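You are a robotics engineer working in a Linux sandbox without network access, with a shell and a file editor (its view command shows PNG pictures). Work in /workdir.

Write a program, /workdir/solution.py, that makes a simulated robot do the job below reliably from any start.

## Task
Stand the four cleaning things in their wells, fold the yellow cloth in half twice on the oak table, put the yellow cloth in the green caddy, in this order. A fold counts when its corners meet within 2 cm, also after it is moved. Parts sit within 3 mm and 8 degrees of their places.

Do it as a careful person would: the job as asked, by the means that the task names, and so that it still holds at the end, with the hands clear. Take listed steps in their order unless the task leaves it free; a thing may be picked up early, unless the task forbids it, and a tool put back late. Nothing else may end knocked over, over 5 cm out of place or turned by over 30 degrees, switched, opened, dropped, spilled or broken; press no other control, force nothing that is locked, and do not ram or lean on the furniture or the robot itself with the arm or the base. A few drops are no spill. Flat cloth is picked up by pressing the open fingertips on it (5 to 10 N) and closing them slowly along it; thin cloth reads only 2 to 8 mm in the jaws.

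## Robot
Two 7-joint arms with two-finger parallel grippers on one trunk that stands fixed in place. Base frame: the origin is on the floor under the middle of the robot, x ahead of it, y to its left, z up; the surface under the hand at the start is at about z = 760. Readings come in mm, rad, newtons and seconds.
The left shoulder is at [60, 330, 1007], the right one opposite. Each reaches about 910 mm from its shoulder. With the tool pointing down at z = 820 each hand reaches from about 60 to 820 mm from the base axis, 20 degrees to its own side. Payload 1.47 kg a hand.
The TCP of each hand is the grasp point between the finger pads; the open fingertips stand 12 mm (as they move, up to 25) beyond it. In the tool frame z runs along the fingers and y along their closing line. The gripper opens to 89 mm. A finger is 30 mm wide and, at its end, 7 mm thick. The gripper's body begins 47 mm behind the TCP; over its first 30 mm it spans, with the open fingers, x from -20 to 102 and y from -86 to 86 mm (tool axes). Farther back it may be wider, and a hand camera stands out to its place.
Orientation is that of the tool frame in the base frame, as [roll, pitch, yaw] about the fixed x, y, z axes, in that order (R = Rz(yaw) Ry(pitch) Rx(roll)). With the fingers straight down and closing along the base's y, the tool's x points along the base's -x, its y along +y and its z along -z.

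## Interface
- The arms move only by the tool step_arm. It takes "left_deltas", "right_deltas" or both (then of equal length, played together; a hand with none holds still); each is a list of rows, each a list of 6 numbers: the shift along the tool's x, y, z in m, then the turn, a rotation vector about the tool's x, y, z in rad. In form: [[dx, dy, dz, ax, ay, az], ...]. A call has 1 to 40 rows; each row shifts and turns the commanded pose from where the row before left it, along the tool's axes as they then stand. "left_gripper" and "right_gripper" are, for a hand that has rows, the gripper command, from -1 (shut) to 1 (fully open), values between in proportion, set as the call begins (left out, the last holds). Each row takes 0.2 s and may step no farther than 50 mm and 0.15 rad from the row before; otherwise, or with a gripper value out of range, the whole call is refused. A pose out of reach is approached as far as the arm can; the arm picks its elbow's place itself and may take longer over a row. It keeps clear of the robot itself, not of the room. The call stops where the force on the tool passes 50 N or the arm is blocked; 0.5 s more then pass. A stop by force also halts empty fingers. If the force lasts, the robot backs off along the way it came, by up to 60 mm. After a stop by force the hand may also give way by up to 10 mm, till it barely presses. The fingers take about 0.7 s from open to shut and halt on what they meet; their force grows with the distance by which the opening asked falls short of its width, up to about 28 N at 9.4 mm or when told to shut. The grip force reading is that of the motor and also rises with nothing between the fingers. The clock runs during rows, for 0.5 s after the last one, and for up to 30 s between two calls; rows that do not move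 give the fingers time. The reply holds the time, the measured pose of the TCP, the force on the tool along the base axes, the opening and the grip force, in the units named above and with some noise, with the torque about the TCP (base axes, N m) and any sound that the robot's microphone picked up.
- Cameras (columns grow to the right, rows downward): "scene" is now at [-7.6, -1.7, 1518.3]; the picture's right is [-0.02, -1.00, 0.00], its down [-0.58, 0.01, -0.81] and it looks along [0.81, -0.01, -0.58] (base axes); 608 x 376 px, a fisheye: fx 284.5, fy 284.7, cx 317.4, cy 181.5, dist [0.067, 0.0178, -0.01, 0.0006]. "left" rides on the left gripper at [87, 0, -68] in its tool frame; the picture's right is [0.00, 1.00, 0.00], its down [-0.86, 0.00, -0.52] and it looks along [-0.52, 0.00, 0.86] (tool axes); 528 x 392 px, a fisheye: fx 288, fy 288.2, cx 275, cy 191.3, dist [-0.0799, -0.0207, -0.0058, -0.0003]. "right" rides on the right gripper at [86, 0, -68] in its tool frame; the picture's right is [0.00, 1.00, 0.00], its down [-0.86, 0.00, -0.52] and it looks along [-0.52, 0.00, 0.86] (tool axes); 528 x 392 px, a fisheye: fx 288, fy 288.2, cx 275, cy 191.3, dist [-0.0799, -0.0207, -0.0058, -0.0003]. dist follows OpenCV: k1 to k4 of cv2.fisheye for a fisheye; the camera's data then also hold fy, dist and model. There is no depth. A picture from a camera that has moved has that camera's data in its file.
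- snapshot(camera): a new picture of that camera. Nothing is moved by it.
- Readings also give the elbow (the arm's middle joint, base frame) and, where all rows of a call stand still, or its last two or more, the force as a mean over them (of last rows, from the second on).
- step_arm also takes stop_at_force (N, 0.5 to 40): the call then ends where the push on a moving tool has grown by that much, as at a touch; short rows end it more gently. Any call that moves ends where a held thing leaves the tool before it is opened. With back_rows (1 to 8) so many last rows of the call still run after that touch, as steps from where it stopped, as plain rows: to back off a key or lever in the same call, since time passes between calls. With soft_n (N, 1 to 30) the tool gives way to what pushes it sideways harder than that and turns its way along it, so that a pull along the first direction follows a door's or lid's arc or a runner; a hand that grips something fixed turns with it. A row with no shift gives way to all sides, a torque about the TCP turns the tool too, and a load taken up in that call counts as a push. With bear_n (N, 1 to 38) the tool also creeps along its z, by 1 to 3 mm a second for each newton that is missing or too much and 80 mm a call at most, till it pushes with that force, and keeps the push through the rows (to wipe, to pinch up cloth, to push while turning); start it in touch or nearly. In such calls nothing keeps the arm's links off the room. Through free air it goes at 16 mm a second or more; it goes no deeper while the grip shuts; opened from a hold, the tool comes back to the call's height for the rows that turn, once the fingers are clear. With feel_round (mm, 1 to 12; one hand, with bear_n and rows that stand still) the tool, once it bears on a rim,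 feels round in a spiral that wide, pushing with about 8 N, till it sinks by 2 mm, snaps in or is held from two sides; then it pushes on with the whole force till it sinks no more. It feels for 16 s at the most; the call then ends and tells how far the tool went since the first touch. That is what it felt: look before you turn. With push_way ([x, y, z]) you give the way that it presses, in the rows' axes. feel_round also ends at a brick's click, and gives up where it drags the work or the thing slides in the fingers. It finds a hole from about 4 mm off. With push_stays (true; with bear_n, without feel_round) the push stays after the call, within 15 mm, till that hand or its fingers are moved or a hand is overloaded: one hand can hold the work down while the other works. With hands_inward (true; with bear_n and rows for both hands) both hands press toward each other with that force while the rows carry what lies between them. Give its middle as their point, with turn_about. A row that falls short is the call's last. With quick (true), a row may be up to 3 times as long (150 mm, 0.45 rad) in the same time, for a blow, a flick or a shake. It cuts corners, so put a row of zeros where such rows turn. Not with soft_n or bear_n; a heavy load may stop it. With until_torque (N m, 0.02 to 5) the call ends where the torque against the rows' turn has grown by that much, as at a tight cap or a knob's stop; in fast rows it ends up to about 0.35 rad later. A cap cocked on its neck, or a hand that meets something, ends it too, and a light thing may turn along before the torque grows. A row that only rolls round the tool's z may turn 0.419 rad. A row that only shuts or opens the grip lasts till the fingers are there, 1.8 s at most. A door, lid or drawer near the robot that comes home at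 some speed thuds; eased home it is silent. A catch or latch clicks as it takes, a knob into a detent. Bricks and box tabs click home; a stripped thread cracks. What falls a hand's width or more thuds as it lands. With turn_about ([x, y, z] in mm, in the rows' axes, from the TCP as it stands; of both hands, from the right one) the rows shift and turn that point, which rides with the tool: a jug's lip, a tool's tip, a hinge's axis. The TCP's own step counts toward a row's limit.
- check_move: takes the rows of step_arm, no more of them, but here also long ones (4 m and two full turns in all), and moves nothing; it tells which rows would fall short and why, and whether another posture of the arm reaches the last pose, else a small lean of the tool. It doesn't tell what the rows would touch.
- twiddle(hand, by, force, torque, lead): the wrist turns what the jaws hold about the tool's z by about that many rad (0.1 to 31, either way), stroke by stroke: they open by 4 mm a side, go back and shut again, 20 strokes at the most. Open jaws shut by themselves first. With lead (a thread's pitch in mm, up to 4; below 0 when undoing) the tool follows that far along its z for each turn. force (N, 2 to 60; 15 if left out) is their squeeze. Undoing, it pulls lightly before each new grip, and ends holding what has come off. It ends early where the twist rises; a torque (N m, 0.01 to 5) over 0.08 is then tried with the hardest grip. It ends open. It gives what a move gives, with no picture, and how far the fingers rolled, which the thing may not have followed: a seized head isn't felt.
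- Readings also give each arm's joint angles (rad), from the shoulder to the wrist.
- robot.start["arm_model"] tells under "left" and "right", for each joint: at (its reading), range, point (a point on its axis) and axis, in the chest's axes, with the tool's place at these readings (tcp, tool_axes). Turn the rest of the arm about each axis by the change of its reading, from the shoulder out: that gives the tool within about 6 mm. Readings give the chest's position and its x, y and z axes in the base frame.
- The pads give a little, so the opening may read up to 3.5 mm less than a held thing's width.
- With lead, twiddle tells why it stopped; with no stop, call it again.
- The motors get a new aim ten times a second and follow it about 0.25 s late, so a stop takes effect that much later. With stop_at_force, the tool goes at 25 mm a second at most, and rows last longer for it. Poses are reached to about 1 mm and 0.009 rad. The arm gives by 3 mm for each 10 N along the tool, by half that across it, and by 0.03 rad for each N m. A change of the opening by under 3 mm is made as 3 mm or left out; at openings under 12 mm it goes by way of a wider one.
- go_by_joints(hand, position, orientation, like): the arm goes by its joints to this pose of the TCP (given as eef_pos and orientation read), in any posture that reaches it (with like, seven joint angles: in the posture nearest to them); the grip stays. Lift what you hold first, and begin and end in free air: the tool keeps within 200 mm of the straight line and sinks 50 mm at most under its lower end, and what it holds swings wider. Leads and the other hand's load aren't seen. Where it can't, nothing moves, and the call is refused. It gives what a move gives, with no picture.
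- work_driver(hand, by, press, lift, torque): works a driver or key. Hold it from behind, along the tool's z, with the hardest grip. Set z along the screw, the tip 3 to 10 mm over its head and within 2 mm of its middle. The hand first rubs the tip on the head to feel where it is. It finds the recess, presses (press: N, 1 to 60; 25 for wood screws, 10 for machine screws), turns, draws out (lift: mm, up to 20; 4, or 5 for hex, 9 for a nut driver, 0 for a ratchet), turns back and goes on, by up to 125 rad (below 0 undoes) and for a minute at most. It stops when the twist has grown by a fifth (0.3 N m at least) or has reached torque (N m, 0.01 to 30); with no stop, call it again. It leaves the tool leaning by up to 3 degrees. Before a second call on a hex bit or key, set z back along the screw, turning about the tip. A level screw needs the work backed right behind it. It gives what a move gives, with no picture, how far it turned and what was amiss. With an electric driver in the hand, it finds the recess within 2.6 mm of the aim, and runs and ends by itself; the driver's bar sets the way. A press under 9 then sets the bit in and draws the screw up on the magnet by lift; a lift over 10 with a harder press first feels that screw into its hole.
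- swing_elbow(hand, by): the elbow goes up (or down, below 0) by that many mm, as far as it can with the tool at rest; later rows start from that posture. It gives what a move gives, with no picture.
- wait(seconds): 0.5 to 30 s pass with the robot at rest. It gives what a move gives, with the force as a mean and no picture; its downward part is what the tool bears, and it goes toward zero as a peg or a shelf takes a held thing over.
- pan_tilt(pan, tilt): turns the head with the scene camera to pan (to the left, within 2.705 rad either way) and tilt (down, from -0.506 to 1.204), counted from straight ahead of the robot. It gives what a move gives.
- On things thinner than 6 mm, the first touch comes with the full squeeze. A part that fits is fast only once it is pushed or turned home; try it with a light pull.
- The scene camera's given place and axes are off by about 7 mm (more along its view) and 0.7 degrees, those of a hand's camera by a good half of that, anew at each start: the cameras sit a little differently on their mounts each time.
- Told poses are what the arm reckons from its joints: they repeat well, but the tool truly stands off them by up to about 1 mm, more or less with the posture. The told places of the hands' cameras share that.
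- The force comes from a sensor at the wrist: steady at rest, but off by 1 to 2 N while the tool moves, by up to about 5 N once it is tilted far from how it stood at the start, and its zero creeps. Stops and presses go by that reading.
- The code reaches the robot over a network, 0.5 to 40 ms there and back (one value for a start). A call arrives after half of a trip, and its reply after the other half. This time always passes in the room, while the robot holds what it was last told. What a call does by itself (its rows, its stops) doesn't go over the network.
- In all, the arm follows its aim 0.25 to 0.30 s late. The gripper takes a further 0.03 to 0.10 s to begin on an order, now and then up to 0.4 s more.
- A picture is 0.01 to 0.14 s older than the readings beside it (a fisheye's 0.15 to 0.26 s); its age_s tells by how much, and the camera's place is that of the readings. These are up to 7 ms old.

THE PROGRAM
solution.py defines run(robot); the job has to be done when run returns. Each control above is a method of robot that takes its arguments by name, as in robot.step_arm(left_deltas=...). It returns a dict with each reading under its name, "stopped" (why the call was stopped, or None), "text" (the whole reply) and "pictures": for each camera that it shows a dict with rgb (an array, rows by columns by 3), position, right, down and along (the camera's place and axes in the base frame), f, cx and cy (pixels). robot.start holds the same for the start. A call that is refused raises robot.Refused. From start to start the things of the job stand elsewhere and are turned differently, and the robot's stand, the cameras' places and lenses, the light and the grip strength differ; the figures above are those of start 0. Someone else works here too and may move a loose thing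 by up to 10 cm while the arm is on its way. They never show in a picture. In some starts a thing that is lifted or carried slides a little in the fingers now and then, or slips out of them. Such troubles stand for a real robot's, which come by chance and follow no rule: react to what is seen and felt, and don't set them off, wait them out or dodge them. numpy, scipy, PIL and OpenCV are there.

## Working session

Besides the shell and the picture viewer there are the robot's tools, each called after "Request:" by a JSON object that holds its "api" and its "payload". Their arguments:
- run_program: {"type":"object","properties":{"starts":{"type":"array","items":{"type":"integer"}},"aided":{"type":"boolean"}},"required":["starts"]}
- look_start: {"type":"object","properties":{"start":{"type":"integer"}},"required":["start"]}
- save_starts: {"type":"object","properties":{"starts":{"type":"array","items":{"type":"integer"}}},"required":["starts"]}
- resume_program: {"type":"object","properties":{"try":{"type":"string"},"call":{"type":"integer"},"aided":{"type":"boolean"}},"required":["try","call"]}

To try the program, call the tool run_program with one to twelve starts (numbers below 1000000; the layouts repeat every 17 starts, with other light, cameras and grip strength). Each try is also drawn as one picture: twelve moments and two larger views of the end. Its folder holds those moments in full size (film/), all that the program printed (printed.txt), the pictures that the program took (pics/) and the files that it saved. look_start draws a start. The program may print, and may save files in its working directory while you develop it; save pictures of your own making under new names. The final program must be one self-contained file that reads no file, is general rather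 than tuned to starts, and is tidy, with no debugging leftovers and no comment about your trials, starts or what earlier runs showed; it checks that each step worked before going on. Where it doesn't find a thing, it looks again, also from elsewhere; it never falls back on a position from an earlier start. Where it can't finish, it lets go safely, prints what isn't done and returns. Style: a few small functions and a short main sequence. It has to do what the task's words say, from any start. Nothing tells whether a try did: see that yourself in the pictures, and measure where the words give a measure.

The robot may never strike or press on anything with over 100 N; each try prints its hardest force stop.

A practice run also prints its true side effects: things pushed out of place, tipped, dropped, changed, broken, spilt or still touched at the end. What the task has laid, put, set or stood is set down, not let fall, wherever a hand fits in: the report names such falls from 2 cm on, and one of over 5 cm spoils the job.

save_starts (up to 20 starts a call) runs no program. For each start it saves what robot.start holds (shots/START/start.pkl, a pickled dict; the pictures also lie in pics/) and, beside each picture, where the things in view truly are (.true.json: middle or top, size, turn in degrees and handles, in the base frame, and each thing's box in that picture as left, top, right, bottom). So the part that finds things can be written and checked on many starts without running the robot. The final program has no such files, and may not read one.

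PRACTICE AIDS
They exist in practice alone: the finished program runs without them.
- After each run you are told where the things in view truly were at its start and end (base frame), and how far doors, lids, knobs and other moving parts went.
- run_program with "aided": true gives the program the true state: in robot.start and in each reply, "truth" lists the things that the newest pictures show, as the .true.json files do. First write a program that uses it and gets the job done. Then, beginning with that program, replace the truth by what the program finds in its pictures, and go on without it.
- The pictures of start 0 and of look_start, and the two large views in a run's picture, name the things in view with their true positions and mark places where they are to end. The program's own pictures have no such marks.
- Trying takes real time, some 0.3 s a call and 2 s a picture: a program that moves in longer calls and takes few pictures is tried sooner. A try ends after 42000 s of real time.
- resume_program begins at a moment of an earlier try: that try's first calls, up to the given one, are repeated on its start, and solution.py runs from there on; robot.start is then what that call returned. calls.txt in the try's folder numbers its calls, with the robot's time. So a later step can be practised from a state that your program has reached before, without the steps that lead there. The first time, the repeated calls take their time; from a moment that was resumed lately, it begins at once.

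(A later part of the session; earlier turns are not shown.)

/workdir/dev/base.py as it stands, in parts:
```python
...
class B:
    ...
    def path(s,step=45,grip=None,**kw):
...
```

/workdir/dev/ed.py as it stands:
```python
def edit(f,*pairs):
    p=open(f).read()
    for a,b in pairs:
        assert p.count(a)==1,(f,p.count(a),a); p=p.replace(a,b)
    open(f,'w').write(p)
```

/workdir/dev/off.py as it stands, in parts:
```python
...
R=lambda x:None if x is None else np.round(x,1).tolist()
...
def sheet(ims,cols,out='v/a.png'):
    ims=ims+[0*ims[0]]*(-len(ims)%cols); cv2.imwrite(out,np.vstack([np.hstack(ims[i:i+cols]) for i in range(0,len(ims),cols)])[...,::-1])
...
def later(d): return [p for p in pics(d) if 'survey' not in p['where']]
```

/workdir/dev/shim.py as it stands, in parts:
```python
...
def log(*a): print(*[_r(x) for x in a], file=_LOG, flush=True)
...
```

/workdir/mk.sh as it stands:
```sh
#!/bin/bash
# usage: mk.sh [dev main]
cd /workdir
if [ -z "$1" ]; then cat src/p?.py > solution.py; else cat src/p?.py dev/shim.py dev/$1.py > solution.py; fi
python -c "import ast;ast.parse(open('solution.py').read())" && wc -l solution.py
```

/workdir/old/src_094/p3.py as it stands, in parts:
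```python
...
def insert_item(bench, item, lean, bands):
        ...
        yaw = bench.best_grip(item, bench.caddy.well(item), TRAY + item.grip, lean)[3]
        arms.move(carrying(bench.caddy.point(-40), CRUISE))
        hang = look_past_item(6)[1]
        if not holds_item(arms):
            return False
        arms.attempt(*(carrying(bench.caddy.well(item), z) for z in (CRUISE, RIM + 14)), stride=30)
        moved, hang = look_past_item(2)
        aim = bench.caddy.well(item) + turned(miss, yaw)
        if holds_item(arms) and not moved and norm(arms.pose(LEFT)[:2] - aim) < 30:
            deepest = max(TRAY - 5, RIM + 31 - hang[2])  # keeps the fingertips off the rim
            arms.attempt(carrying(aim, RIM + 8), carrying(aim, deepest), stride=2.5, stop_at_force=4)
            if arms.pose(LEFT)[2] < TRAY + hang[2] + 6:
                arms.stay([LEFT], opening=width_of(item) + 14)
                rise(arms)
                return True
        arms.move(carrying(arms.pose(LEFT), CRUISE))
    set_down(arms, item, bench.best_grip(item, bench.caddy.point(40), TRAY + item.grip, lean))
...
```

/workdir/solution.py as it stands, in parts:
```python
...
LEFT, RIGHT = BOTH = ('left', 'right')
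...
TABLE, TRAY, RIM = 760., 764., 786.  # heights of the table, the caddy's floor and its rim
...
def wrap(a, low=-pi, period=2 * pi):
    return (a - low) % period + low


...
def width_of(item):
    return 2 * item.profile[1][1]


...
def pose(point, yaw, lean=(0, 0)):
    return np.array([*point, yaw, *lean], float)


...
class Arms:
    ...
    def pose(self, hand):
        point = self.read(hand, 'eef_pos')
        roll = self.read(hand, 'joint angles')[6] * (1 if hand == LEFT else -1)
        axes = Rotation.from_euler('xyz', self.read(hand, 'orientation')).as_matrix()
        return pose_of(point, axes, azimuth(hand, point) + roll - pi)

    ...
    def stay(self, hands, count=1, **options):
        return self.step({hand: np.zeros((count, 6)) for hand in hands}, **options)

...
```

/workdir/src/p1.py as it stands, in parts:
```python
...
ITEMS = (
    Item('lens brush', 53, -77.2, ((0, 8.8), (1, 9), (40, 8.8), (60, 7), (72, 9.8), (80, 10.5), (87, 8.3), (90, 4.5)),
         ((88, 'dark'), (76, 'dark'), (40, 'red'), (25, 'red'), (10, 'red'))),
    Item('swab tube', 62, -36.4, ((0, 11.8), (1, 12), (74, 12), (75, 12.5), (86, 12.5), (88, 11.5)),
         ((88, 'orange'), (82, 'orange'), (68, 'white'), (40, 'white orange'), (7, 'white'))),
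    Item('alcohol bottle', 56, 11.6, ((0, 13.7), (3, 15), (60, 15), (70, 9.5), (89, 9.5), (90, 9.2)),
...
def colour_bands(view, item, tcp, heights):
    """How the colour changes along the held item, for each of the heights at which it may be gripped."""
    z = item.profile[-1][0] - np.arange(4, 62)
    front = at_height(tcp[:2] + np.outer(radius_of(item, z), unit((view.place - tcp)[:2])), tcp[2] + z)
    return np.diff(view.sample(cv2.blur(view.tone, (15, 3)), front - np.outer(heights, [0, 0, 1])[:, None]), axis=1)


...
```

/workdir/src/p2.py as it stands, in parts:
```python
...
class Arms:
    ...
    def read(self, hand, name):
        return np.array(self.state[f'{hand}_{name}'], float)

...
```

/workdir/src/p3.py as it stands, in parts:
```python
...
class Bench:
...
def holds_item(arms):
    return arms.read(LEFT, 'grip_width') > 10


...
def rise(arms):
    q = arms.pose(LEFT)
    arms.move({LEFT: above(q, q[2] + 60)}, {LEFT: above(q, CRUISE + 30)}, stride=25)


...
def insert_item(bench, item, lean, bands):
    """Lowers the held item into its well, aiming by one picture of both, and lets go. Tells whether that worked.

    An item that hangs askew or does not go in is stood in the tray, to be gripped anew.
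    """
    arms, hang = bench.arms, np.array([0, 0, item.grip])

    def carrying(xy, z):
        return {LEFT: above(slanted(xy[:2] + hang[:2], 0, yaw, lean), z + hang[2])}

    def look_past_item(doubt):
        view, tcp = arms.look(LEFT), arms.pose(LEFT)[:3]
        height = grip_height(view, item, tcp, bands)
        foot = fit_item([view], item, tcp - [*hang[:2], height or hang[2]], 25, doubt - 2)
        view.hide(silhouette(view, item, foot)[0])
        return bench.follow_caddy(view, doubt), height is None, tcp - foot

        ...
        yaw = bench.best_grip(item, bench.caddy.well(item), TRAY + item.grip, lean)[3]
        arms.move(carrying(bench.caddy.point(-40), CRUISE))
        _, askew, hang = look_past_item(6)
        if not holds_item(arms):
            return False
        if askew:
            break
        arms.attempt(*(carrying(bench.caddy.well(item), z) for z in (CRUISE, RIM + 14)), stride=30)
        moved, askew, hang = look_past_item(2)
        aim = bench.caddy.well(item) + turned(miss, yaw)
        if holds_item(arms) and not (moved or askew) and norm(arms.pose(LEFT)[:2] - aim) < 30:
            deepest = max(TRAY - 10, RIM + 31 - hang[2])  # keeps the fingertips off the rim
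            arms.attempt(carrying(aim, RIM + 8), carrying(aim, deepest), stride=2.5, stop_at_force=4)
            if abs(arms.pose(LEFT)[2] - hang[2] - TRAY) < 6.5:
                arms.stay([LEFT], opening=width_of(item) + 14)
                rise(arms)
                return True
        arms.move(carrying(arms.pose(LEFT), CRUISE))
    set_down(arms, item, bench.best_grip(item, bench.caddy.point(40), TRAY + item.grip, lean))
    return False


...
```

```bash
cd /workdir; for s in 213 214; do grep -v "^   !" runs/109_start$s/log.txt | grep "^P\|again" | cut -c1-130; done; for s in 185 219; do grep -v "^   !" runs/109_start$s/log.txt | grep "^P\|again" | cut -c1-130 | head -14; done
```

```text
PROBE lens brush lean 0 yaw -4.16 hang [2.48, -0.93] 61.0 well [536.9, 197.0]
P [0, 0] before [-0.26, -0.3] at [0.16, 0.38] z -3.6 F [0.65, 0.3] 0.0 
   again hang [2.74, -0.5] 61.0 well moved [-0.16, -0.19]
P [-0.9, 0] before [-0.51, -0.14] at [-1.43, -0.87] z -3.4 F [0.06, 0.67] 1.0 
P [0, -0.9] before [0.05, -0.95] at [-0.44, -1.94] z -3.8 F [0.41, 0.1] 1.7 
P [0, 0.9] before [0.38, -0.22] at [-0.76, 1.18] z -3.9 F [-0.05, 0.5] 1.1 
P [0.9, 0] before [0.4, 0.0] at [0.89, -0.53] z -4.8 F [-0.14, -0.03] -0.4 
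P [-0.9, -0.9] before [-0.7, -1.79] at [-1.4, -1.01] z -3.8 F [0.33, 0.15] 0.5 
P [-0.9, 0.9] before [-0.59, 0.49] at [-1.59, 0.98] z -3.8 F [-0.01, 0.94] 0.9 
P [0.9, -0.9] before [0.25, -1.19] at [0.82, -0.84] z -5.2 F [0.1, 0.17] 0.1 
P [0.9, 0.9] before [0.71, 1.1] at [0.23, 0.69] z -4.2 F [0.34, -0.21] 0.2 
   again hang [2.13, -1.3] 61.0 well moved [-1.08, -0.56]
P [-1.8, 0] before [-2.71, -0.09] at [-1.96, -0.78] z -3.8 F [0.21, 0.34] 0.7 
P [0, -1.8] before [-0.05, -2.07] at [-0.12, -1.79] z -3.8 F [-0.1, 0.41] 0.1 
P [0, 1.8] before [-0.03, 1.79] at [-0.07, 1.35] z -3.9 F [0.33, 0.15] 0.3 
P [1.8, 0] before [1.95, -0.71] at [2.2, 0.08] z -7.8 F [-0.1, 0.41] -0.3 IN
P [-1.8, -0.9] before [-2.24, -1.43] at [-2.22, -0.63] z -3.9 F [-0.1, 0.41] 0.0 
P [-1.8, 0.9] before [-1.95, 0.38] at [-2.82, 1.27] z -4.0 F [0.19, 0.12] 0.5 
P [-0.9, -1.8] before [-1.73, -1.74] at [-1.87, -2.36] z -4.1 F [0.16, 0.26] 0.8 
P [-0.9, 1.8] before [-1.22, 1.0] at [-1.34, 1.19] z -4.3 F [-0.19, -0.12] 0.3 
   again hang [1.86, -0.79] 61.0 well moved [-1.36, -0.63]
P [0.9, -1.8] before [1.08, -2.52] at [0.95, -1.97] z -4.8 F [0.12, 0.39] 0.0 
P [0.9, 1.8] before [1.42, 1.49] at [-0.21, 1.31] z -4.3 F [0.16, 0.26] 0.5 
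P [1.8, -0.9] before [1.64, -0.64] at [1.95, -1.29] z -7.6 F [0.15, -0.33] -0.3 IN
P [1.8, 0.9] before [1.91, 0.37] at [2.02, 1.12] z -8.0 F [-0.17, 0.1] 0.0 IN
P [-1.8, -1.8] before [-2.38, -2.05] at [-1.91, -1.28] z -4.4 F [0.12, -0.19] 0.3 
P [-1.8, 1.8] before [-1.76, 1.09] at [-2.02, 2.19] z -4.3 F [-0.1, -0.17] 0.2 
P [1.8, -1.8] before [1.5, -1.84] at [1.68, -2.3] z -4.4 F [-0.06, 0.86] 5.0 IN
P [1.8, 1.8] before [1.32, 1.32] at [1.99, 2.43] z -7.5 F [-0.71, -0.39] 0.2 IN
   again hang [1.54, -0.94] 61.0 well moved [-0.33, 1.24]
PROBE lens brush lean 0 yaw -3.35 hang [0.48, -0.82] 54.0 well [474.4, 242.4]
P [0, 0] before [-0.05, -0.31] at [-0.24, -0.35] z -8.3 F [0.12, -0.08] 0.0 IN
   again hang [0.61, -0.48] 55.5 well moved [-0.02, 0.14]
P [-0.9, 0] before [-1.76, 0.56] at [-2.07, -0.43] z 0.5 F [0.29, 0.06] 0.8 
P [0, -0.9] before [-0.0, -1.01] at [-1.04, -0.93] z -0.7 F [0.22, -0.06] -0.1 
P [0, 0.9] before [-0.43, 0.53] at [0.38, 0.6] z -6.5 F [-0.12, 0.08] -0.2 IN
P [0.9, 0] before [0.35, -0.74] at [1.21, 0.06] z -7.0 F [-0.2, -0.04] 0.3 IN
P [-0.9, -0.9] before [-2.12, -0.64] at [-1.65, -0.44] z 0.4 F [-0.31, 0.04] 0.2 
P [-0.9, 0.9] before [-1.47, 0.62] at [-0.94, 0.53] z -0.5 F [0.02, -0.1] 0.1 
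P [0.9, -0.9] before [0.71, -1.48] at [0.39, -0.42] z -7.8 F [-0.2, -0.04] 0.1 IN
P [0.9, 0.9] before [1.17, 1.17] at [1.22, 0.98] z -7.6 F [-0.06, -0.22] 0.2 IN
   again hang [0.26, -0.76] 55.0 well moved [0.38, 0.2]
P [-1.8, 0] before [-2.65, -0.55] at [-1.99, 0.2] z 0.2 F [-0.06, -0.22] 0.2 
P [0, -1.8] before [-0.25, -1.78] at [-0.74, -1.88] z 0.3 F [0.71, 0.05] 1.6 
P [0, 1.8] before [0.21, 1.89] at [-0.34, 1.57] z -0.3 F [-0.06, -0.22] 0.1 
P [1.8, 0] before [2.13, 0.04] at [1.54, -0.08] z -7.6 F [0.22, -0.06] -0.1 IN
P [-1.8, -0.9] before [-2.53, -1.14] at [-2.06, -0.94] z 0.0 F [-0.2, -0.04] -0.1 
P [-1.8, 0.9] before [-2.3, 1.16] at [-1.77, 1.07] z 0.2 F [0.71, 0.05] 2.6 
P [-0.9, -1.8] before [-1.29, -1.69] at [-1.27, -1.79] z 0.2 F [0.22, -0.06] 0.0 
P [-0.9, 1.8] before [-1.71, 1.79] at [-1.29, 2.19] z 0.0 F [0.1, 0.02] 0.1 
   again hang [-0.19, -0.55] 54.5 well moved [1.44, 0.01]
P [0.9, -1.8] before [0.77, -1.77] at [0.21, -2.5] z 0.1 F [-0.2, -0.04] 0.2 
P [0.9, 1.8] before [0.88, 1.62] at [0.21, 1.89] z -0.3 F [0.14, -0.18] 0.1 
P [1.8, -0.9] before [1.98, -0.7] at [1.59, -0.78] z -7.2 F [0.1, 0.02] 0.0 IN
P [1.8, 0.9] before [1.67, 0.26] at [0.9, 1.01] z -0.8 F [0.31, -0.04] -0.1 
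P [-1.8, -1.8] before [-1.62, -1.56] at [-2.58, -1.86] z 0.0 F [-0.1, -0.02] 0.2 
P [-1.8, 1.8] before [-2.48, 1.53] at [-2.08, 1.61] z -0.3 F [0.1, 0.02] -0.1 
P [1.8, -1.8] before [1.5, -1.82] at [1.26, -1.67] z -0.8 F [0.29, 0.06] -0.3 
P [1.8, 1.8] before [1.97, 1.75] at [2.19, 1.18] z -1.4 F [0.08, 0.12] 0.0 
   again hang [-0.76, -0.77] 54.5 well moved [2.34, 0.58]
PROBE lens brush lean 0.3 yaw -3.57 hang [-0.5, 0.87] 55.0 well [489.9, 136.9]
P [0, 0] before [0.02, -0.96] at [-0.84, -0.03] z -2.1 F [-0.31, -0.03] 0.2 
   again hang [-0.45, 0.02] 54.5 well moved [-0.88, -0.02]
P [-0.9, 0] before [-0.65, 0.05] at [-1.27, 0.43] z -2.4 F [-0.26, 0.1] 0.2 
P [0, -0.9] before [0.07, -1.05] at [-0.77, -0.66] z -2.4 F [0.18, 0.08] 0.6 
P [0, 0.9] before [0.49, 0.68] at [-0.5, 0.67] z -3.4 F [-0.31, 0.19] 0.3 
P [0.9, 0] before [0.8, 0.49] at [0.74, -1.08] z -6.2 F [-0.14, 1.03] 0.2 IN
P [-0.9, -0.9] before [-0.32, -0.68] at [-1.67, -0.85] z -2.3 F [0.07, -0.41] 0.5 
P [-0.9, 0.9] before [-1.32, 0.3] at [-1.47, 0.89] z -3.1 F [-0.63, -0.07] -0.4 
P [0.9, -0.9] before [0.47, -0.98] at [1.52, -0.39] z -8.2 F [-0.67, 0.03] 0.2 IN
P [0.9, 0.9] before [0.99, 0.79] at [1.01, 0.26] z -7.4 F [-0.27, -0.12] -0.1 IN
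   again hang [-1.05, 0.62] 55.5 well moved [-0.5, -0.79]
P [-1.8, 0] before [-2.04, -0.03] at [-2.18, -0.2] z -2.6 F [0.72, 0.11] 2.1 
P [0, -1.8] before [-0.04, -2.75] at [-1.11, -1.36] z -2.5 F [-0.22, 0.01] 0.0 
PROBE lens brush lean 0.3 yaw -3.57 hang [1.6, -1.58] 53.0 well [488.4, 134.2]
P [0, 0] before [-0.2, -0.39] at [0.26, 0.04] z -7.1 F [-0.13, 0.05] -0.2 IN
   again hang [0.98, -1.2] 53.0 well moved [0.08, -0.15]
P [-0.9, 0] before [-0.93, -0.72] at [-0.41, -0.15] z -7.5 F [0.54, 0.02] -0.3 IN
P [0, -0.9] before [-0.21, -1.82] at [0.82, -0.69] z -7.6 F [0.0, 0.0] 0.2 IN
P [0, 0.9] before [-0.78, -0.32] at [0.36, 1.29] z -6.7 F [-0.41, -0.3] 0.2 IN
P [0.9, 0] before [0.4, -0.99] at [1.46, -0.18] z -7.9 F [-0.18, -0.08] 0.2 IN
P [-0.9, -0.9] before [-1.01, -1.74] at [-1.16, -0.93] z -0.6 F [0.46, 0.43] -0.1 
P [-0.9, 0.9] before [-1.17, 1.04] at [-1.0, 0.9] z -1.0 F [-0.22, 0.23] 0.2 
P [0.9, -0.9] before [1.0, -0.61] at [1.19, -0.3] z -7.2 F [0.17, -0.14] 0.1 IN
P [0.9, 0.9] before [-0.55, 0.88] at [2.01, 1.28] z -8.0 F [-0.36, -0.17] 0.0 IN
   again hang [1.55, -1.71] 53.0 well moved [1.09, 0.53]
P [-1.8, 0] before [-2.23, -0.76] at [-3.0, 0.21] z -0.7 F [0.22, -0.01] 1.1 
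P [0, -1.8] before [-0.16, -1.69] at [-0.6, -1.44] z -0.7 F [0.08, -0.18] 0.3 
```

```bash
cd /workdir; python3 - <<'E'
import sys; sys.path.insert(0,'dev')
from ed import edit
edit('src/p3.py',
('''    An item that hangs askew or does not go in is stood in the tray, to be gripped anew.
    """
    arms, hang = bench.arms, np.array([0, 0, item.grip])
''','''    A touch on the rim tells how low the foot truly hangs, which betters the next aim.
    An item that hangs askew or does not go in is stood in the tray, to be gripped anew.
    """
    arms, hang, lower = bench.arms, np.array([0, 0, item.grip]), 0
'''),
("tcp - [*hang[:2], height or hang[2]], 25, doubt - 2)","tcp - [*hang[:2], height + lower if height else hang[2]], 25, doubt - 2)"),
('''            if abs(arms.pose(LEFT)[2] - hang[2] - TRAY) < 6.5:
                arms.stay([LEFT], opening=width_of(item) + 14)
                rise(arms)
                return True
''','''            short = arms.pose(LEFT)[2] - hang[2] - TRAY
            if abs(short) < 6.5:
                arms.stay([LEFT], opening=width_of(item) + 14)
                rise(arms)
                return True
            lower += wrap(short, (TRAY - RIM) / 2, RIM - TRAY)
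'''))
E
cat > dev/m11.py <<'E'
_fi=fit_item
def fit_item(views,item,foot,up_to=120,half=8):
    r=_fi(views,item,foot,up_to,half)
    if up_to==25 and half==0:
        q=np.array(_S['s']['left_eef_pos']); log('   hang',item.name,q-r,'true h',q[2]-_T[item.name]['centre'][2]+item.profile[-1][0]/2)
    return r
STEPS=STEPS[:2]
E
cat src/p?.py dev/shim.py dev/m4.py dev/m11.py > solution.py
```

```text
(no output)
```

Request:
{"api": "run_program", "payload": {"starts": [213,185,214,179], "aided": true}}

```text
start 213: the program ran to its end; ended at 283 s after 182 calls; force stops 0; side effects: none; picture: runs/110_start213/film.png
truly, at the start (base frame, mm): green caddy middle [589.0, 88.0, 773.0], turned -104.0 degrees; screen spray middle [508.0, 404.0, 818.0], turned 110.0 degrees; alcohol bottle middle [564.0, 286.0, 805.0], turned -66.0 degrees; swab tube middle [493.0, 274.0, 804.0], turned 23.0 degrees; lens brush middle [748.0, 410.0, 805.0], turned -86.0 degrees; yellow cloth middle [632.0, -227.0, 776.0], its own corners [[602.0, -156.0, 761.0], [595.0, -242.0, 761.0], [652.0, -354.0, 775.0], [689.0, -143.0, 761.0]], 26% lying open; green caddy top [582.0, 60.0, 764.0], turned -104.0 degrees; fan tester switch middle [755.0, 8.0, 788.0], turned to -9.0 degrees (shut -9.0, open 9.0); fan tester middle [790.0, 0.0, 776.0], turned -90.0 degrees
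truly, at the end (base frame, mm): green caddy middle [590.0, 88.0, 773.0], turned -104.0 degrees; screen spray middle [678.0, 162.0, 822.0], turned 87.0 degrees; alcohol bottle middle [625.0, 175.0, 809.0], turned -25.0 degrees; swab tube middle [578.0, 187.0, 808.0], turned 40.0 degrees; lens brush middle [539.0, 197.0, 809.0], turned -160.0 degrees; yellow cloth middle [632.0, -227.0, 776.0], its own corners [[602.0, -156.0, 761.0], [595.0, -242.0, 761.0], [652.0, -354.0, 775.0], [689.0, -143.0, 761.0]], 26% lying open; oak table top [970.0, -370.0, 760.0], turned -90.0 degrees; green caddy top [583.0, 60.0, 764.0], turned -104.0 degrees; cover screw middle [615.0, -688.0, 799.0], turned -94.0 degrees; cover screw middle [655.0, -691.0, 799.0], turned -94.0 degrees; brick cover middle [630.0, -765.0, 797.0], turned -94.0 degrees; cross screwdriver middle [505.0, -780.0, 775.0], turned -88.0 degrees; grey power brick middle [630.0, -765.0, 777.0], turned -94.0 degrees; parts dish middle [765.0, -540.0, 770.0], turned -90.0 degrees; cover screw middle [605.0, -839.0, 799.0], turned -94.0 degrees; cover screw middle [645.0, -842.0, 799.0], turned -94.0 degrees
truly, parts that move: fan tester switch turns from -9 (shut) to 9 (open) degrees: -9 at the start, -9 to -9 on the way, -9 at the end; current dial turns from 0 (shut) to 240 (open) degrees: -0 at the start, -0 to -0 on the way, -0 at the end; load switch turns from -9 (shut) to 9 (open) degrees: -9 at the start, -9 to -9 on the way, -9 at the end
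Done.

start 185: the program ran to its end; ended at 236 s after 152 calls; force stops 0; side effects: none; picture: runs/110_start185/film.png
truly, at the start (base frame, mm): green caddy middle [571.0, 46.0, 773.0], turned -87.0 degrees; screen spray middle [623.0, 341.0, 818.0], turned 77.0 degrees; alcohol bottle middle [567.0, 255.0, 805.0], turned 153.0 degrees; swab tube middle [761.0, 267.0, 804.0], turned -140.0 degrees; lens brush middle [802.0, 322.0, 805.0], turned -115.0 degrees; yellow cloth middle [579.0, -235.0, 776.0], its own corners [[555.0, -160.0, 761.0], [535.0, -248.0, 761.0], [624.0, -363.0, 761.0], [650.0, -136.0, 761.0]], 29% lying open; green caddy top [573.0, 17.0, 764.0], turned -87.0 degrees; mains connector middle [765.0, 73.0, 767.0], turned 0.0 degrees; mains lead middle [929.0, 292.0, 778.0]
truly, at the end (base frame, mm): green caddy middle [573.0, 45.0, 773.0], turned -88.0 degrees; screen spray middle [636.0, 141.0, 822.0], turned 74.0 degrees; alcohol bottle middle [580.0, 139.0, 809.0], turned -133.0 degrees; swab tube middle [533.0, 138.0, 808.0], turned -140.0 degrees; lens brush middle [492.0, 136.0, 809.0], turned 168.0 degrees; yellow cloth middle [579.0, -235.0, 776.0], its own corners [[555.0, -160.0, 761.0], [535.0, -248.0, 761.0], [624.0, -363.0, 761.0], [650.0, -136.0, 761.0]], 29% lying open; oak table top [970.0, -420.0, 760.0], turned -90.0 degrees; green caddy top [574.0, 16.0, 764.0], turned -88.0 degrees; cover screw middle [615.0, -738.0, 799.0], turned -94.0 degrees; cover screw middle [655.0, -741.0, 799.0], turned -94.0 degrees; parts dish middle [765.0, -590.0, 770.0], turned -90.0 degrees; brick cover middle [630.0, -815.0, 797.0], turned -94.0 degrees; cross screwdriver middle [505.0, -830.0, 775.0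], turned -88.0 degrees; grey power brick middle [630.0, -815.0, 777.0], turned -94.0 degrees; mains connector middle [765.0, 73.0, 767.0], turned 0.0 degrees; cover screw middle [605.0, -890.0, 799.0], turned -94.0 degrees
truly, parts that move: fan tester switch turns from -9 (shut) to 9 (open) degrees: -9 at the start, -9 to -9 on the way, -9 at the end; current dial turns from 0 (shut) to 240 (open) degrees: -0 at the start, -0 to -0 on the way, -0 at the end; load switch turns from -9 (shut) to 9 (open) degrees: -9 at the start, -9 to -9 on the way, -9 at the end; power block switch turns from -9 (shut) to 9 (open) degrees: -9 at the start, -9 to -9 on the way, -9 at the end
Done.

start 214: the program ran to its end; ended at 187 s after 120 calls; force stops 0; side effects: none; picture: runs/110_start214/film.png
truly, at the start (base frame, mm): green caddy middle [552.0, 147.0, 773.0], turned -91.0 degrees; screen spray middle [729.0, 434.0, 818.0], turned 142.0 degrees; alcohol bottle middle [712.0, 151.0, 805.0], turned 37.0 degrees; swab tube middle [567.0, 341.0, 804.0], turned -79.0 degrees; lens brush middle [691.0, 222.0, 805.0], turned -98.0 degrees; yellow cloth middle [577.0, -186.0, 776.0], its own corners [[580.0, -130.0, 769.0], [535.0, -189.0, 761.0], [580.0, -310.0, 761.0], [661.0, -107.0, 761.0]], 27% lying open; green caddy top [551.0, 118.0, 764.0], turned -91.0 degrees
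truly, at the end (base frame, mm): green caddy middle [553.0, 147.0, 773.0], turned -91.0 degrees; screen spray middle [621.0, 240.0, 822.0], turned 132.0 degrees; alcohol bottle middle [566.0, 241.0, 809.0], turned 51.0 degrees; swab tube middle [518.0, 242.0, 808.0], turned -83.0 degrees; lens brush middle [477.0, 243.0, 809.0], turned 177.0 degrees; yellow cloth middle [577.0, -186.0, 776.0], its own corners [[580.0, -130.0, 769.0], [535.0, -189.0, 761.0], [580.0, -310.0, 761.0], [661.0, -107.0, 761.0]], 27% lying open; oak table top [970.0, -370.0, 760.0], turned -90.0 degrees; green caddy top [552.0, 118.0, 764.0], turned -91.0 degrees; cover screw middle [615.0, -688.0, 799.0], turned -94.0 degrees; cover screw middle [655.0, -691.0, 799.0], turned -94.0 degrees; brick cover middle [630.0, -765.0, 797.0], turned -94.0 degrees; cross screwdriver middle [505.0, -780.0, 775.0], turned -88.0 degrees; grey power brick middle [630.0, -765.0, 777.0], turned -94.0 degrees; parts dish middle [765.0, -540.0, 770.0], turned -90.0 degrees; cover screw middle [605.0, -840.0, 799.0], turned -94.0 degrees; cover screw middle [644.0, -842.0, 799.0], turned -94.0 degrees
truly, parts that move: fan tester switch turns from -9 (shut) to 9 (open) degrees: -9 at the start, -9 to -9 on the way, -9 at the end; current dial turns from 0 (shut) to 240 (open) degrees: -0 at the start, -0 to -0 on the way, -0 at the end; load switch turns from -9 (shut) to 9 (open) degrees: -9 at the start, -9 to -9 on the way, -9 at the end
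Done.

start 179: the program ran to its end; ended at 176 s after 112 calls; force stops 0; side effects: none; picture: runs/110_start179/film.png
truly, at the start (base frame, mm): green caddy middle [589.0, 88.0, 773.0], turned -104.0 degrees; screen spray middle [508.0, 404.0, 818.0], turned 110.0 degrees; alcohol bottle middle [564.0, 286.0, 805.0], turned -66.0 degrees; swab tube middle [493.0, 274.0, 804.0], turned 23.0 degrees; lens brush middle [748.0, 409.0, 805.0], turned -86.0 degrees; yellow cloth middle [632.0, -227.0, 776.0], its own corners [[601.0, -157.0, 761.0], [595.0, -242.0, 761.0], [652.0, -354.0, 775.0], [689.0, -143.0, 761.0]], 26% lying open; green caddy top [582.0, 60.0, 764.0], turned -104.0 degrees; fan tester switch middle [755.0, 8.0, 788.0], turned to -9.0 degrees (shut -9.0, open 9.0)
truly, at the end (base frame, mm): green caddy middle [589.0, 88.0, 773.0], turned -104.0 degrees; screen spray middle [677.0, 163.0, 822.0], turned 85.0 degrees; alcohol bottle middle [623.0, 176.0, 809.0], turned -27.0 degrees; swab tube middle [576.0, 188.0, 808.0], turned 32.0 degrees; lens brush middle [537.0, 198.0, 809.0], turned -160.0 degrees; yellow cloth middle [632.0, -227.0, 776.0], its own corners [[601.0, -157.0, 761.0], [595.0, -242.0, 761.0], [652.0, -354.0, 775.0], [689.0, -143.0, 761.0]], 26% lying open; oak table top [970.0, -370.0, 760.0], turned -90.0 degrees; green caddy top [582.0, 60.0, 764.0], turned -104.0 degrees; cover screw middle [615.0, -688.0, 799.0], turned -94.0 degrees; cover screw middle [655.0, -691.0, 799.0], turned -94.0 degrees; brick cover middle [630.0, -765.0, 797.0], turned -94.0 degrees; cross screwdriver middle [505.0, -780.0, 775.0], turned -88.0 degrees; grey power brick middle [630.0, -765.0, 777.0], turned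 -94.0 degrees; parts dish middle [765.0, -540.0, 770.0], turned -90.0 degrees; cover screw middle [605.0, -840.0, 799.0], turned -94.0 degrees; cover screw middle [644.0, -842.0, 799.0], turned -94.0 degrees
truly, parts that move: fan tester switch turns from -9 (shut) to 9 (open) degrees: -9 at the start, -9 to -9 on the way, -9 at the end; load switch turns from -9 (shut) to 9 (open) degrees: -9 at the start, -9 to -9 on the way, -9 at the end; current dial turns from 0 (shut) to 240 (open) degrees: -0 at the start, -0 to -0 on the way, -0 at the end
Done.
```

```bash
cd /workdir; for s in 213 185 214 179; do echo == $s; grep "hang\|! call\|insert_item\|pick_item" runs/110_start$s/log.txt | sed "s/\['stop_at_force'\] touch.* l\[/touch [/" | cut -c1-120; done
```

```text
== 213
pick_item lens brush -> [0, '.'] T [734.0, 407.0, 967.0] 1 c 35 t 63.1
   hang lens brush [0.4, 1.3, 59.5] true h 57.2
   hang lens brush [0.3, 1.5, 59.2] true h 58.0
   hang lens brush [0.0, 1.8, 57.9] true h 57.0
   ! call 56 ['stop_at_force'] stopped in row 9 (left hand): touch l[536.2, 200.1, 842.1] F[0.1, -0.2, -0.2] w17.7 
   hang lens brush [-0.4, 2.7, 56.4] true h 57.5
   hang lens brush [-0.1, 2.3, 57.8] true h 57.3
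   ! call 74 ['stop_at_force'] stopped in row 12 (left hand): the force on the tool changed by as much as was asked; the
insert_item lens brush -> False T [581.0, 46.0, 809.0] 0 c 76 t 124.2
pick_item lens brush -> [0, '.'] T [581.0, 47.0, 965.0] 0 c 97 t 156.5
   hang lens brush [0.1, 0.6, 52.9] true h 52.9
insert_item lens brush -> True T [538.0, 198.0, 809.0] 0 c 106 t 171.5
pick_item swab tube -> [0, '.'] T [494.0, 273.0, 964.0] 0 c 118 t 186.7
   hang swab tube [-0.1, 1.5, 63.1] true h 62.6
   ! call 125 ['stop_at_force'] stopped in row 9 (left hand): touch l[576.5, 187.1, 846.9] F[-0.2, -0.1, 0.1] w23.6 
   hang swab tube [-1.2, 1.8, 60.8] true h 62.2
   ! call 133 ['stop_at_force'] stopped in row 17 (left hand): the force on the tool changed by as much as was asked; th
insert_item swab tube -> True T [577.0, 187.0, 808.0] 0 c 135 t 212.3
pick_item alcohol bottle -> [0, '.'] T [562.0, 285.0, 964.0] 0 c 147 t 228.9
   hang alcohol bottle [1.3, 1.3, 56.5] true h 55.9
   ! call 154 ['stop_at_force'] stopped in row 17 (left hand): the force on the tool changed by as much as was asked; th
insert_item alcohol bottle -> True T [624.0, 175.0, 809.0] 0 c 156 t 243.4
pick_item screen spray -> [0, '.'] T [509.0, 401.0, 978.0] 0 c 168 t 259.9
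   hang screen spray [2.4, 0.5, 79.8] true h 78.6
   ! call 175 ['stop_at_force'] stopped in row 17 (left hand): the force on the tool changed by as much as was asked; th
insert_item screen spray -> True T [678.0, 162.0, 822.0] 0 c 177 t 274.9
== 185
pick_item lens brush -> [0.3, '.'] T [788.0, 321.0, 968.0] 0 c 35 t 67.7
   hang lens brush [-0.2, -0.7, 51.4] true h 50.0
   ! call 42 ['stop_at_force'] stopped in row 10 (left hand): the force on the tool changed by as much as was asked; the
   hang lens brush [-0.4, -0.3, 49.3] true h 50.5
   ! call 50 ['stop_at_force'] stopped in row 9 (left hand): touch l[490.1, 136.3, 835.2] F[-0.1, -0.4, -0.4] w17.5 
   hang lens brush [-0.5, -0.5, 48.9] true h 50.4
insert_item lens brush -> True T [490.0, 136.0, 809.0] 0 c 60 t 103.8
pick_item swab tube -> [0.15, '.'] T [762.0, 266.0, 964.0] 0 c 72 t 120.6
   hang swab tube [0.6, 0.5, 62.4] true h 61.9
   ! call 79 ['stop_at_force'] stopped in row 9 (left hand): touch l[532.2, 138.9, 846.9] F[-0.4, 0.3, -0.1] w24.0 
   hang swab tube [0.5, 0.1, 60.9] true h 61.9
   ! call 87 ['stop_at_force'] stopped in row 17 (left hand): the force on the tool changed by as much as was asked; the
insert_item swab tube -> True T [531.0, 139.0, 808.0] 0 c 89 t 148.2
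pick_item alcohol bottle -> [0, '.'] T [569.0, 255.0, 965.0] 1 c 101 t 163.6
   hang alcohol bottle [-1.4, 0.2, 56.4] true h 55.3
   ! call 108 ['stop_at_force'] stopped in row 9 (left hand): touch l[580.2, 140.0, 841.6] F[0.2, 0.4, -0.5] w29.5 
   hang alcohol bottle [-1.9, 0.5, 55.7] true h 56.0
   ! call 116 ['stop_at_force'] stopped in row 10 (left hand): the force on the tool changed by as much as was asked; th
   hang alcohol bottle [-2.8, 0.6, 53.9] true h 55.9
   ! call 124 ['stop_at_force'] stopped in row 16 (left hand): the force on the tool changed by as much as was asked; th
insert_item alcohol bottle -> True T [580.0, 139.0, 809.0] 0 c 126 t 198.9
pick_item screen spray -> [0, '.'] T [624.0, 340.0, 979.0] 1 c 138 t 214.6
   hang screen spray [0.9, -0.3, 76.7] true h 76.9
   ! call 145 ['stop_at_force'] stopped in row 17 (left hand): the force on the tool changed by as much as was asked; th
insert_item screen spray -> True T [636.0, 141.0, 822.0] 0 c 147 t 228.7
== 214
pick_item lens brush -> [0, '.'] T [690.0, 222.0, 966.0] 0 c 35 t 67.4
   hang lens brush [0.5, 0.9, 50.5] true h 51.1
insert_item lens brush -> True T [476.0, 243.0, 809.0] 0 c 44 t 82.3
pick_item swab tube -> [0, '.'] T [568.0, 341.0, 965.0] 0 c 56 t 96.1
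   hang swab tube [-0.6, 0.8, 61.2] true h 60.7
   ! call 63 ['stop_at_force'] stopped in row 18 (left hand): the force on the tool changed by as much as was asked; the
insert_item swab tube -> True T [518.0, 242.0, 808.0] 0 c 65 t 110.2
pick_item alcohol bottle -> [0, '.'] T [715.0, 149.0, 967.0] 0 c 77 t 125.2
   hang alcohol bottle [-2.0, 0.6, 53.2] true h 52.9
insert_item alcohol bottle -> True T [566.0, 241.0, 809.0] 0 c 86 t 139.8
pick_item screen spray -> [0, '.'] T [720.0, 432.0, 978.0] 0 c 98 t 155.6
   hang screen spray [0.1, 1.0, 78.1] true h 78.5
   ! call 105 ['stop_at_force'] stopped in row 8 (left hand): touch l[620.1, 240.6, 863.0] F[0.0, 0.0, -0.8] w34.8 
   hang screen spray [0.0, 0.5, 77.4] true h 78.2
   ! call 113 ['stop_at_force'] stopped in row 16 (left hand): the force on the tool changed by as much as was asked; th
insert_item screen spray -> True T [621.0, 240.0, 822.0] 0 c 115 t 179.7
== 179
pick_item lens brush -> [0, '.'] T [730.0, 406.0, 965.0] 1 c 35 t 61.6
   hang lens brush [0.8, -1.0, 53.0] true h 53.4
insert_item lens brush -> True T [537.0, 198.0, 809.0] 0 c 44 t 76.7
pick_item swab tube -> [0, '.'] T [492.0, 273.0, 964.0] 1 c 56 t 91.5
   hang swab tube [0.6, 0.1, 61.1] true h 61.4
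   ! call 63 ['stop_at_force'] stopped in row 18 (left hand): the force on the tool changed by as much as was asked; the
insert_item swab tube -> True T [576.0, 188.0, 808.0] 0 c 65 t 107.0
pick_item alcohol bottle -> [0, '.'] T [561.0, 287.0, 963.0] 0 c 77 t 124.2
   hang alcohol bottle [0.2, 0.1, 59.1] true h 59.5
   ! call 84 ['stop_at_force'] stopped in row 17 (left hand): the force on the tool changed by as much as was asked; the
insert_item alcohol bottle -> True T [623.0, 176.0, 809.0] 0 c 86 t 138.1
pick_item screen spray -> [0, '.'] T [507.0, 405.0, 978.0] 1 c 98 t 152.9
   hang screen spray [1.1, -0.5, 77.2] true h 78.2
   ! call 105 ['stop_at_force'] stopped in row 17 (left hand): the force on the tool changed by as much as was asked; th
insert_item screen spray -> True T [677.0, 163.0, 822.0] 0 c 107 t 167.2
```

```bash
cd /workdir; sed -n 34,78p runs/110_start213/calls.txt | tr '\n' ';'; echo; sed -n 1,30p runs/110_start213/log.txt | cut -c1-330; echo; sed -n 36,75p runs/105_start213/calls.txt | tr '\n' ';'
```

```text
34 61.0 s snapshot;35 63.1 s step_arm;36 65.7 s step_arm;37 66.7 s wait;38 66.8 s snapshot;39 69.9 s step_arm;40 71.0 s wait;41 71.0 s snapshot;42 73.1 s step_arm;43 74.2 s step_arm;44 75.3 s wait;45 75.3 s snapshot;46 78.4 s step_arm;47 79.5 s wait;48 79.5 s snapshot;49 81.3 s step_arm;50 82.5 s step_arm;51 83.5 s wait;52 83.5 s snapshot;53 86.7 s step_arm;54 87.7 s wait;55 87.7 s snapshot;56 90.9 s step_arm;57 92.2 s step_arm;58 94.2 s step_arm;59 95.2 s wait;60 95.3 s snapshot;61 98.1 s step_arm;62 99.1 s wait;63 99.2 s snapshot;64 102.0 s step_arm;65 103.9 s step_arm;66 104.9 s wait;67 105.0 s snapshot;68 108.1 s step_arm;69 109.1 s wait;70 109.2 s snapshot;71 111.2 s step_arm;72 112.8 s step_arm;73 117.8 s step_arm;74 120.8 s step_arm;75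 121.7 s step_arm;76 124.2 s step_arm;77 126.0 s step_arm;78 127.0 s wait;
fit_mount -> [4.38, -2.16, 1.27, -1.55, -2.43, 0.96] c 22 t 29.7
fit_mount -> [2.99, 0.21, -2.04, -0.29, 2.73, -1.91] c 22 t 29.7
   shut 18.0 27.6
pick_item lens brush -> [0, '.'] T [734.0, 407.0, 967.0] 1 c 35 t 63.1
   hang lens brush [0.4, 1.3, 59.5] true h 57.2
   hang lens brush [0.3, 1.5, 59.2] true h 58.0
   hang lens brush [0.0, 1.8, 57.9] true h 57.0
   ! call 56 ['stop_at_force'] stopped in row 9 (left hand): touch l[536.2, 200.1, 842.1] F[0.1, -0.2, -0.2] w17.7 
   hang lens brush [-0.4, 2.7, 56.4] true h 57.5
   hang lens brush [-0.1, 2.3, 57.8] true h 57.3
   ! call 74 ['stop_at_force'] stopped in row 12 (left hand): the force on the tool changed by as much as was asked; the commanded pose now l l[578.5, 47.4, 821.2] F[0.3, -0.2, 0.5] w17.7 
insert_item lens brush -> False T [581.0, 46.0, 809.0] 0 c 76 t 124.2
in_well lens brush -> False T [581.0, 46.0, 809.0] 0 c 79 t 127.0
   shut 17.7 28.0
pick_item lens brush -> [0, '.'] T [581.0, 47.0, 965.0] 0 c 97 t 156.5
   hang lens brush [0.1, 0.6, 52.9] true h 52.9
insert_item lens brush -> True T [538.0, 198.0, 809.0] 0 c 106 t 171.5
in_well lens brush -> True T [538.0, 198.0, 809.0] 0 c 109 t 174.9
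   shut 24.0 27.9
pick_item swab tube -> [0, '.'] T [494.0, 273.0, 964.0] 0 c 118 t 186.7
   hang swab tube [-0.1, 1.5, 63.1] true h 62.6
   ! call 125 ['stop_at_force'] stopped in row 9 (left hand): touch l[576.5, 187.1, 846.9] F[-0.2, -0.1, 0.1] w23.6 
   hang swab tube [-1.2, 1.8, 60.8] true h 62.2
   ! call 133 ['stop_at_force'] stopped in row 17 (left hand): the force on the tool changed by as much as was asked; the commanded pose now l l[575.9, 187.3, 826.2] F[-0.4, 0.0, 2.3] w23.6 
insert_item swab tube -> True T [577.0, 187.0, 808.0] 0 c 135 t 212.3
in_well swab tube -> True T [577.0, 187.0, 808.0] 0 c 138 t 215.5
   shut 29.6 27.5
pick_item alcohol bottle -> [0, '.'] T [562.0, 285.0, 964.0] 0 c 147 t 228.9
   hang alcohol bottle [1.3, 1.3, 56.5] true h 55.9
   ! call 154 ['stop_at_force'] stopped in row 17 (left hand): the force on the tool changed by as much as was asked; the commanded pose now l l[625.6, 174.4, 820.3] F[0.1, -0.2, 0.1] w29.6 

36 64.3 s step_arm;37 65.4 s wait;38 65.4 s snapshot;39 68.3 s step_arm;40 69.4 s wait;41 69.4 s snapshot;42 72.4 s step_arm;43 73.5 s step_arm;44 74.7 s step_arm;45 75.8 s wait;46 75.8 s snapshot;47 78.8 s step_arm;48 79.8 s wait;49 79.8 s snapshot;50 82.9 s step_arm;51 84.2 s step_arm;52 85.3 s step_arm;53 86.4 s wait;54 86.4 s snapshot;55 89.4 s step_arm;56 90.4 s wait;57 90.5 s snapshot;58 93.6 s step_arm;59 94.7 s step_arm;60 95.9 s step_arm;61 96.9 s wait;62 97.0 s snapshot;63 99.9 s step_arm;64 100.9 s wait;65 100.9 s snapshot;66 104.0 s step_arm;67 105.3 s step_arm;68 106.5 s step_arm;69 107.5 s wait;70 107.6 s snapshot;71 110.5 s step_arm;72 111.5 s wait;73 111.6 s snapshot;74 114.7 s step_arm;75 116.0 s step_arm;
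```

```bash
cd /workdir; cat > dev/t91.py <<'E'
exec(open('/workdir/dev/off.py').read())
d='runs/110_start213'; P=[p for p in later(d) if p['call']<72]; item=ITEMS[0]; ims=[]
for p in P:
    tcp=np.array(p['state']['left_eef_pos']); v=p['view']; t=p['truth'][item.name]; h=tcp[2]-t['centre'][2]+45
    if p['where'][-1]=='pick_item' and abs(h-53)<5: bands=colour_bands(v,item,tcp,[tcp[2]-760]); print('ref',h,tcp)
    elif p['where'][-1]!='look_past_item': continue
    s=np.arange(-4,42,.5); now=colour_bands(v,item,tcp,item.grip+s); m=(bands*now).sum((1,2)); b=(m*np.where(s<3,1.35,1)).argmax(); n=m/norm(bands)/norm(now,axis=(1,2))
    print(p['call'],'true',round(h,1),'tilt',t.get('tilt'),'best',53+s[b],'ncc',round(n[b],2),'max ncc',53+s[n.argmax()],round(n.max(),2),R(np.array(t['centre'])[:2]-tcp[:2]), np.round(n[4:32:2],2))
    ims.append(cv2.resize(np.uint8(np.clip(p['rgb'][180:392,215:335]*2.,0,255)),None,fx=2,fy=2))
sheet(ims[:7],7)
E
python3 dev/t91.py
```

```text
ref 50.89999999999998 [746.5 407.2 810.9]
34 true 50.9 tilt 1 best 51.0 ncc 0.99 max ncc 51.0 0.99 [1.5, 0.8] [ 0.99  0.36 -0.04 -0.08 -0.05 -0.08 -0.04 -0.01  0.04  0.14 -0.02 -0.1
 -0.02 -0.03]
38 true 57.2 tilt 0 best 59.0 ncc 0.78 max ncc 59.0 0.78 [1.4, -1.5] [-0.   -0.04 -0.03 -0.01 -0.02 -0.01 -0.01  0.37  0.78  0.41  0.01 -0.05
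 -0.05 -0.03]
41 true 57.2 tilt 0 best 58.5 ncc 0.51 max ncc 58.5 0.51 [1.4, -2.2] [ 0.01 -0.03 -0.04 -0.03 -0.01  0.    0.03  0.36  0.49  0.07 -0.09 -0.03
  0.    0.01]
45 true 57.7 tilt 0 best 59.0 ncc 0.8 max ncc 59.0 0.8 [1.2, -2.1] [ 0.   -0.03 -0.04 -0.03 -0.02 -0.02  0.01  0.47  0.8   0.31 -0.04 -0.06
 -0.04 -0.02]
48 true 58.0 tilt 0 best 58.5 ncc 0.5 max ncc 58.5 0.5 [0.9, -2.0] [-0.01 -0.03 -0.03 -0.02  0.   -0.01  0.01  0.34  0.5   0.11 -0.07 -0.04
 -0.    0.  ]
52 true 57.0 tilt 0 best 59.0 ncc 0.76 max ncc 59.0 0.76 [1.3, -2.1] [-0.02 -0.03 -0.03 -0.03 -0.05 -0.03  0.05  0.52  0.76  0.27 -0.02 -0.04
 -0.05 -0.04]
55 true 57.0 tilt 0 best 58.0 ncc 0.52 max ncc 58.0 0.52 [1.4, -1.8] [-0.02 -0.04 -0.02 -0.01  0.01  0.01  0.22  0.52  0.22 -0.06 -0.05  0.
  0.01  0.01]
60 true 57.3 tilt 0 best 58.0 ncc 0.81 max ncc 58.0 0.81 [1.3, -1.5] [-0.03 -0.02 -0.02 -0.04 -0.03  0.    0.41  0.81  0.38 -0.01 -0.05 -0.05
 -0.06  0.01]
63 true 57.5 tilt 0 best 58.5 ncc 0.51 max ncc 58.5 0.51 [0.8, -2.1] [-0.   -0.02 -0.03 -0.02 -0.01  0.01  0.09  0.43  0.39 -0.01 -0.06 -0.02
  0.01  0.  ]
67 true 57.6 tilt 0 best 59.0 ncc 0.76 max ncc 59.0 0.76 [1.6, -1.7] [-0.01 -0.03 -0.03 -0.01 -0.01 -0.01  0.04  0.49  0.76  0.27 -0.03 -0.07
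 -0.04 -0.02]
70 true 57.3 tilt 0 best 59.0 ncc 0.48 max ncc 59.0 0.48 [1.2, -1.7] [-0.   -0.02 -0.03 -0.02 -0.01  0.01  0.02  0.31  0.48  0.09 -0.07 -0.03
  0.   -0.01]
```

View /workdir/v/a.png

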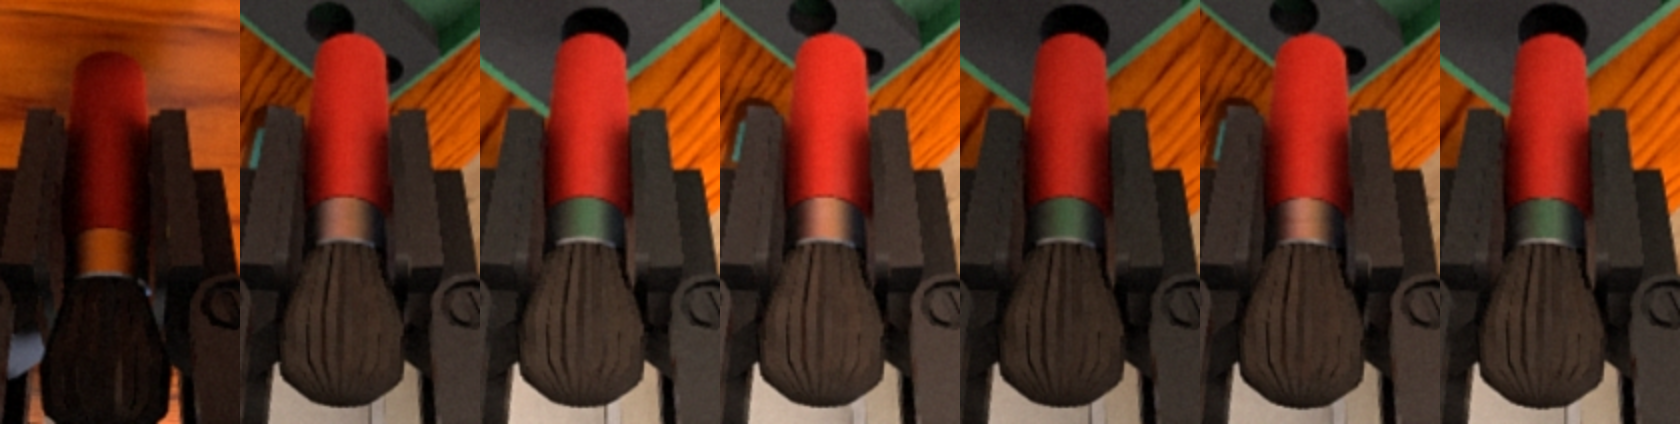

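```bash
cd /workdir; python3 - <<'E'
import sys; sys.path.insert(0,'dev')
from ed import edit
edit('src/p3.py',
("        moved, askew, hang = look_past_item(2)\n","        moved, _, hang = look_past_item(2)\n"),
("if holds_item(arms) and not (moved or askew) and norm","if holds_item(arms) and not moved and norm"),
("lower += wrap(short, (TRAY - RIM) / 2, RIM - TRAY)","lower += wrap(short + 1, (TRAY - RIM) / 2, RIM - TRAY)"))
E
./mk.sh; awk 'length>128{print FILENAME": "FNR": "length": "$0}' src/p?.py; sed -n '/^def insert_item/,/^def in_well/p' src/p3.py; python3 -m pyflakes solution.py 2>&1 | head
```

```text
1391 solution.py
src/p1.py: 225: 130:     return cv2.GaussianBlur(marks[0] ** .5 * np.mean(marks[1:], 0) ** 1.5 * (1 + np.maximum(ground, base > TABLE)) / 2, (0, 0), 1)
src/p1.py: 285: 131:         fits = np.array([[cv2.matchTemplate(*pair, cv2.TM_CCORR) for pair in zip(images, lying_parts(item, way))] for way in ways])
src/p5.py: 228: 132:     arms.attempt({hand: arms.pose(hand) + [bench.edge - 16 - corners[hand][0], 0, 0, 0, 0, 0] for hand in BOTH}, stride=8, bear_n=6)
def insert_item(bench, item, lean, bands):
    """Lowers the held item into its well, aiming by one picture of both, and lets go. Tells whether that worked.

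    A touch on the rim tells how low the foot truly hangs, which betters the next aim.
    An item that hangs askew or does not go in is stood in the tray, to be gripped anew.
    """
    arms, hang, lower = bench.arms, np.array([0, 0, item.grip]), 0

    def carrying(xy, z):
        return {LEFT: above(slanted(xy[:2] + hang[:2], 0, yaw, lean), z + hang[2])}

    def look_past_item(doubt):
        view, tcp = arms.look(LEFT), arms.pose(LEFT)[:3]
        height = grip_height(view, item, tcp, bands)
        foot = fit_item([view], item, tcp - [*hang[:2], height + lower if height else hang[2]], 25, doubt - 2)
        view.hide(silhouette(view, item, foot)[0])
        return bench.follow_caddy(view, doubt), height is None, tcp - foot

    for miss in ((0, 0), (0, 0), (1, 0), (0, -1), (-1, 1)):
        yaw = bench.best_grip(item, bench.caddy.well(item), TRAY + item.grip, lean)[3]
        arms.move(carrying(bench.caddy.point(-40), CRUISE))
        _, askew, hang = look_past_item(6)
        if not holds_item(arms):
            return False
        if askew:
            break
        arms.attempt(*(carrying(bench.caddy.well(item), z) for z in (CRUISE, RIM + 14)), stride=30)
        moved, _, hang = look_past_item(2)
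        aim = bench.caddy.well(item) + turned(miss, yaw)
        if holds_item(arms) and not moved and norm(arms.pose(LEFT)[:2] - aim) < 30:
            deepest = max(TRAY - 10, RIM + 31 - hang[2])  # keeps the fingertips off the rim
            arms.attempt(carrying(aim, RIM + 8), carrying(aim, deepest), stride=2.5, stop_at_force=4)
            short = arms.pose(LEFT)[2] - hang[2] - TRAY
            if abs(short) < 6.5:
                arms.stay([LEFT], opening=width_of(item) + 14)
                rise(arms)
                return True
            lower += wrap(short + 1, (TRAY - RIM) / 2, RIM - TRAY)
        arms.move(carrying(arms.pose(LEFT), CRUISE))
    set_down(arms, item, bench.best_grip(item, bench.caddy.point(40), TRAY + item.grip, lean))
    return False


def in_well(bench, item, enough):
python3.13: No module named pyflakes
```

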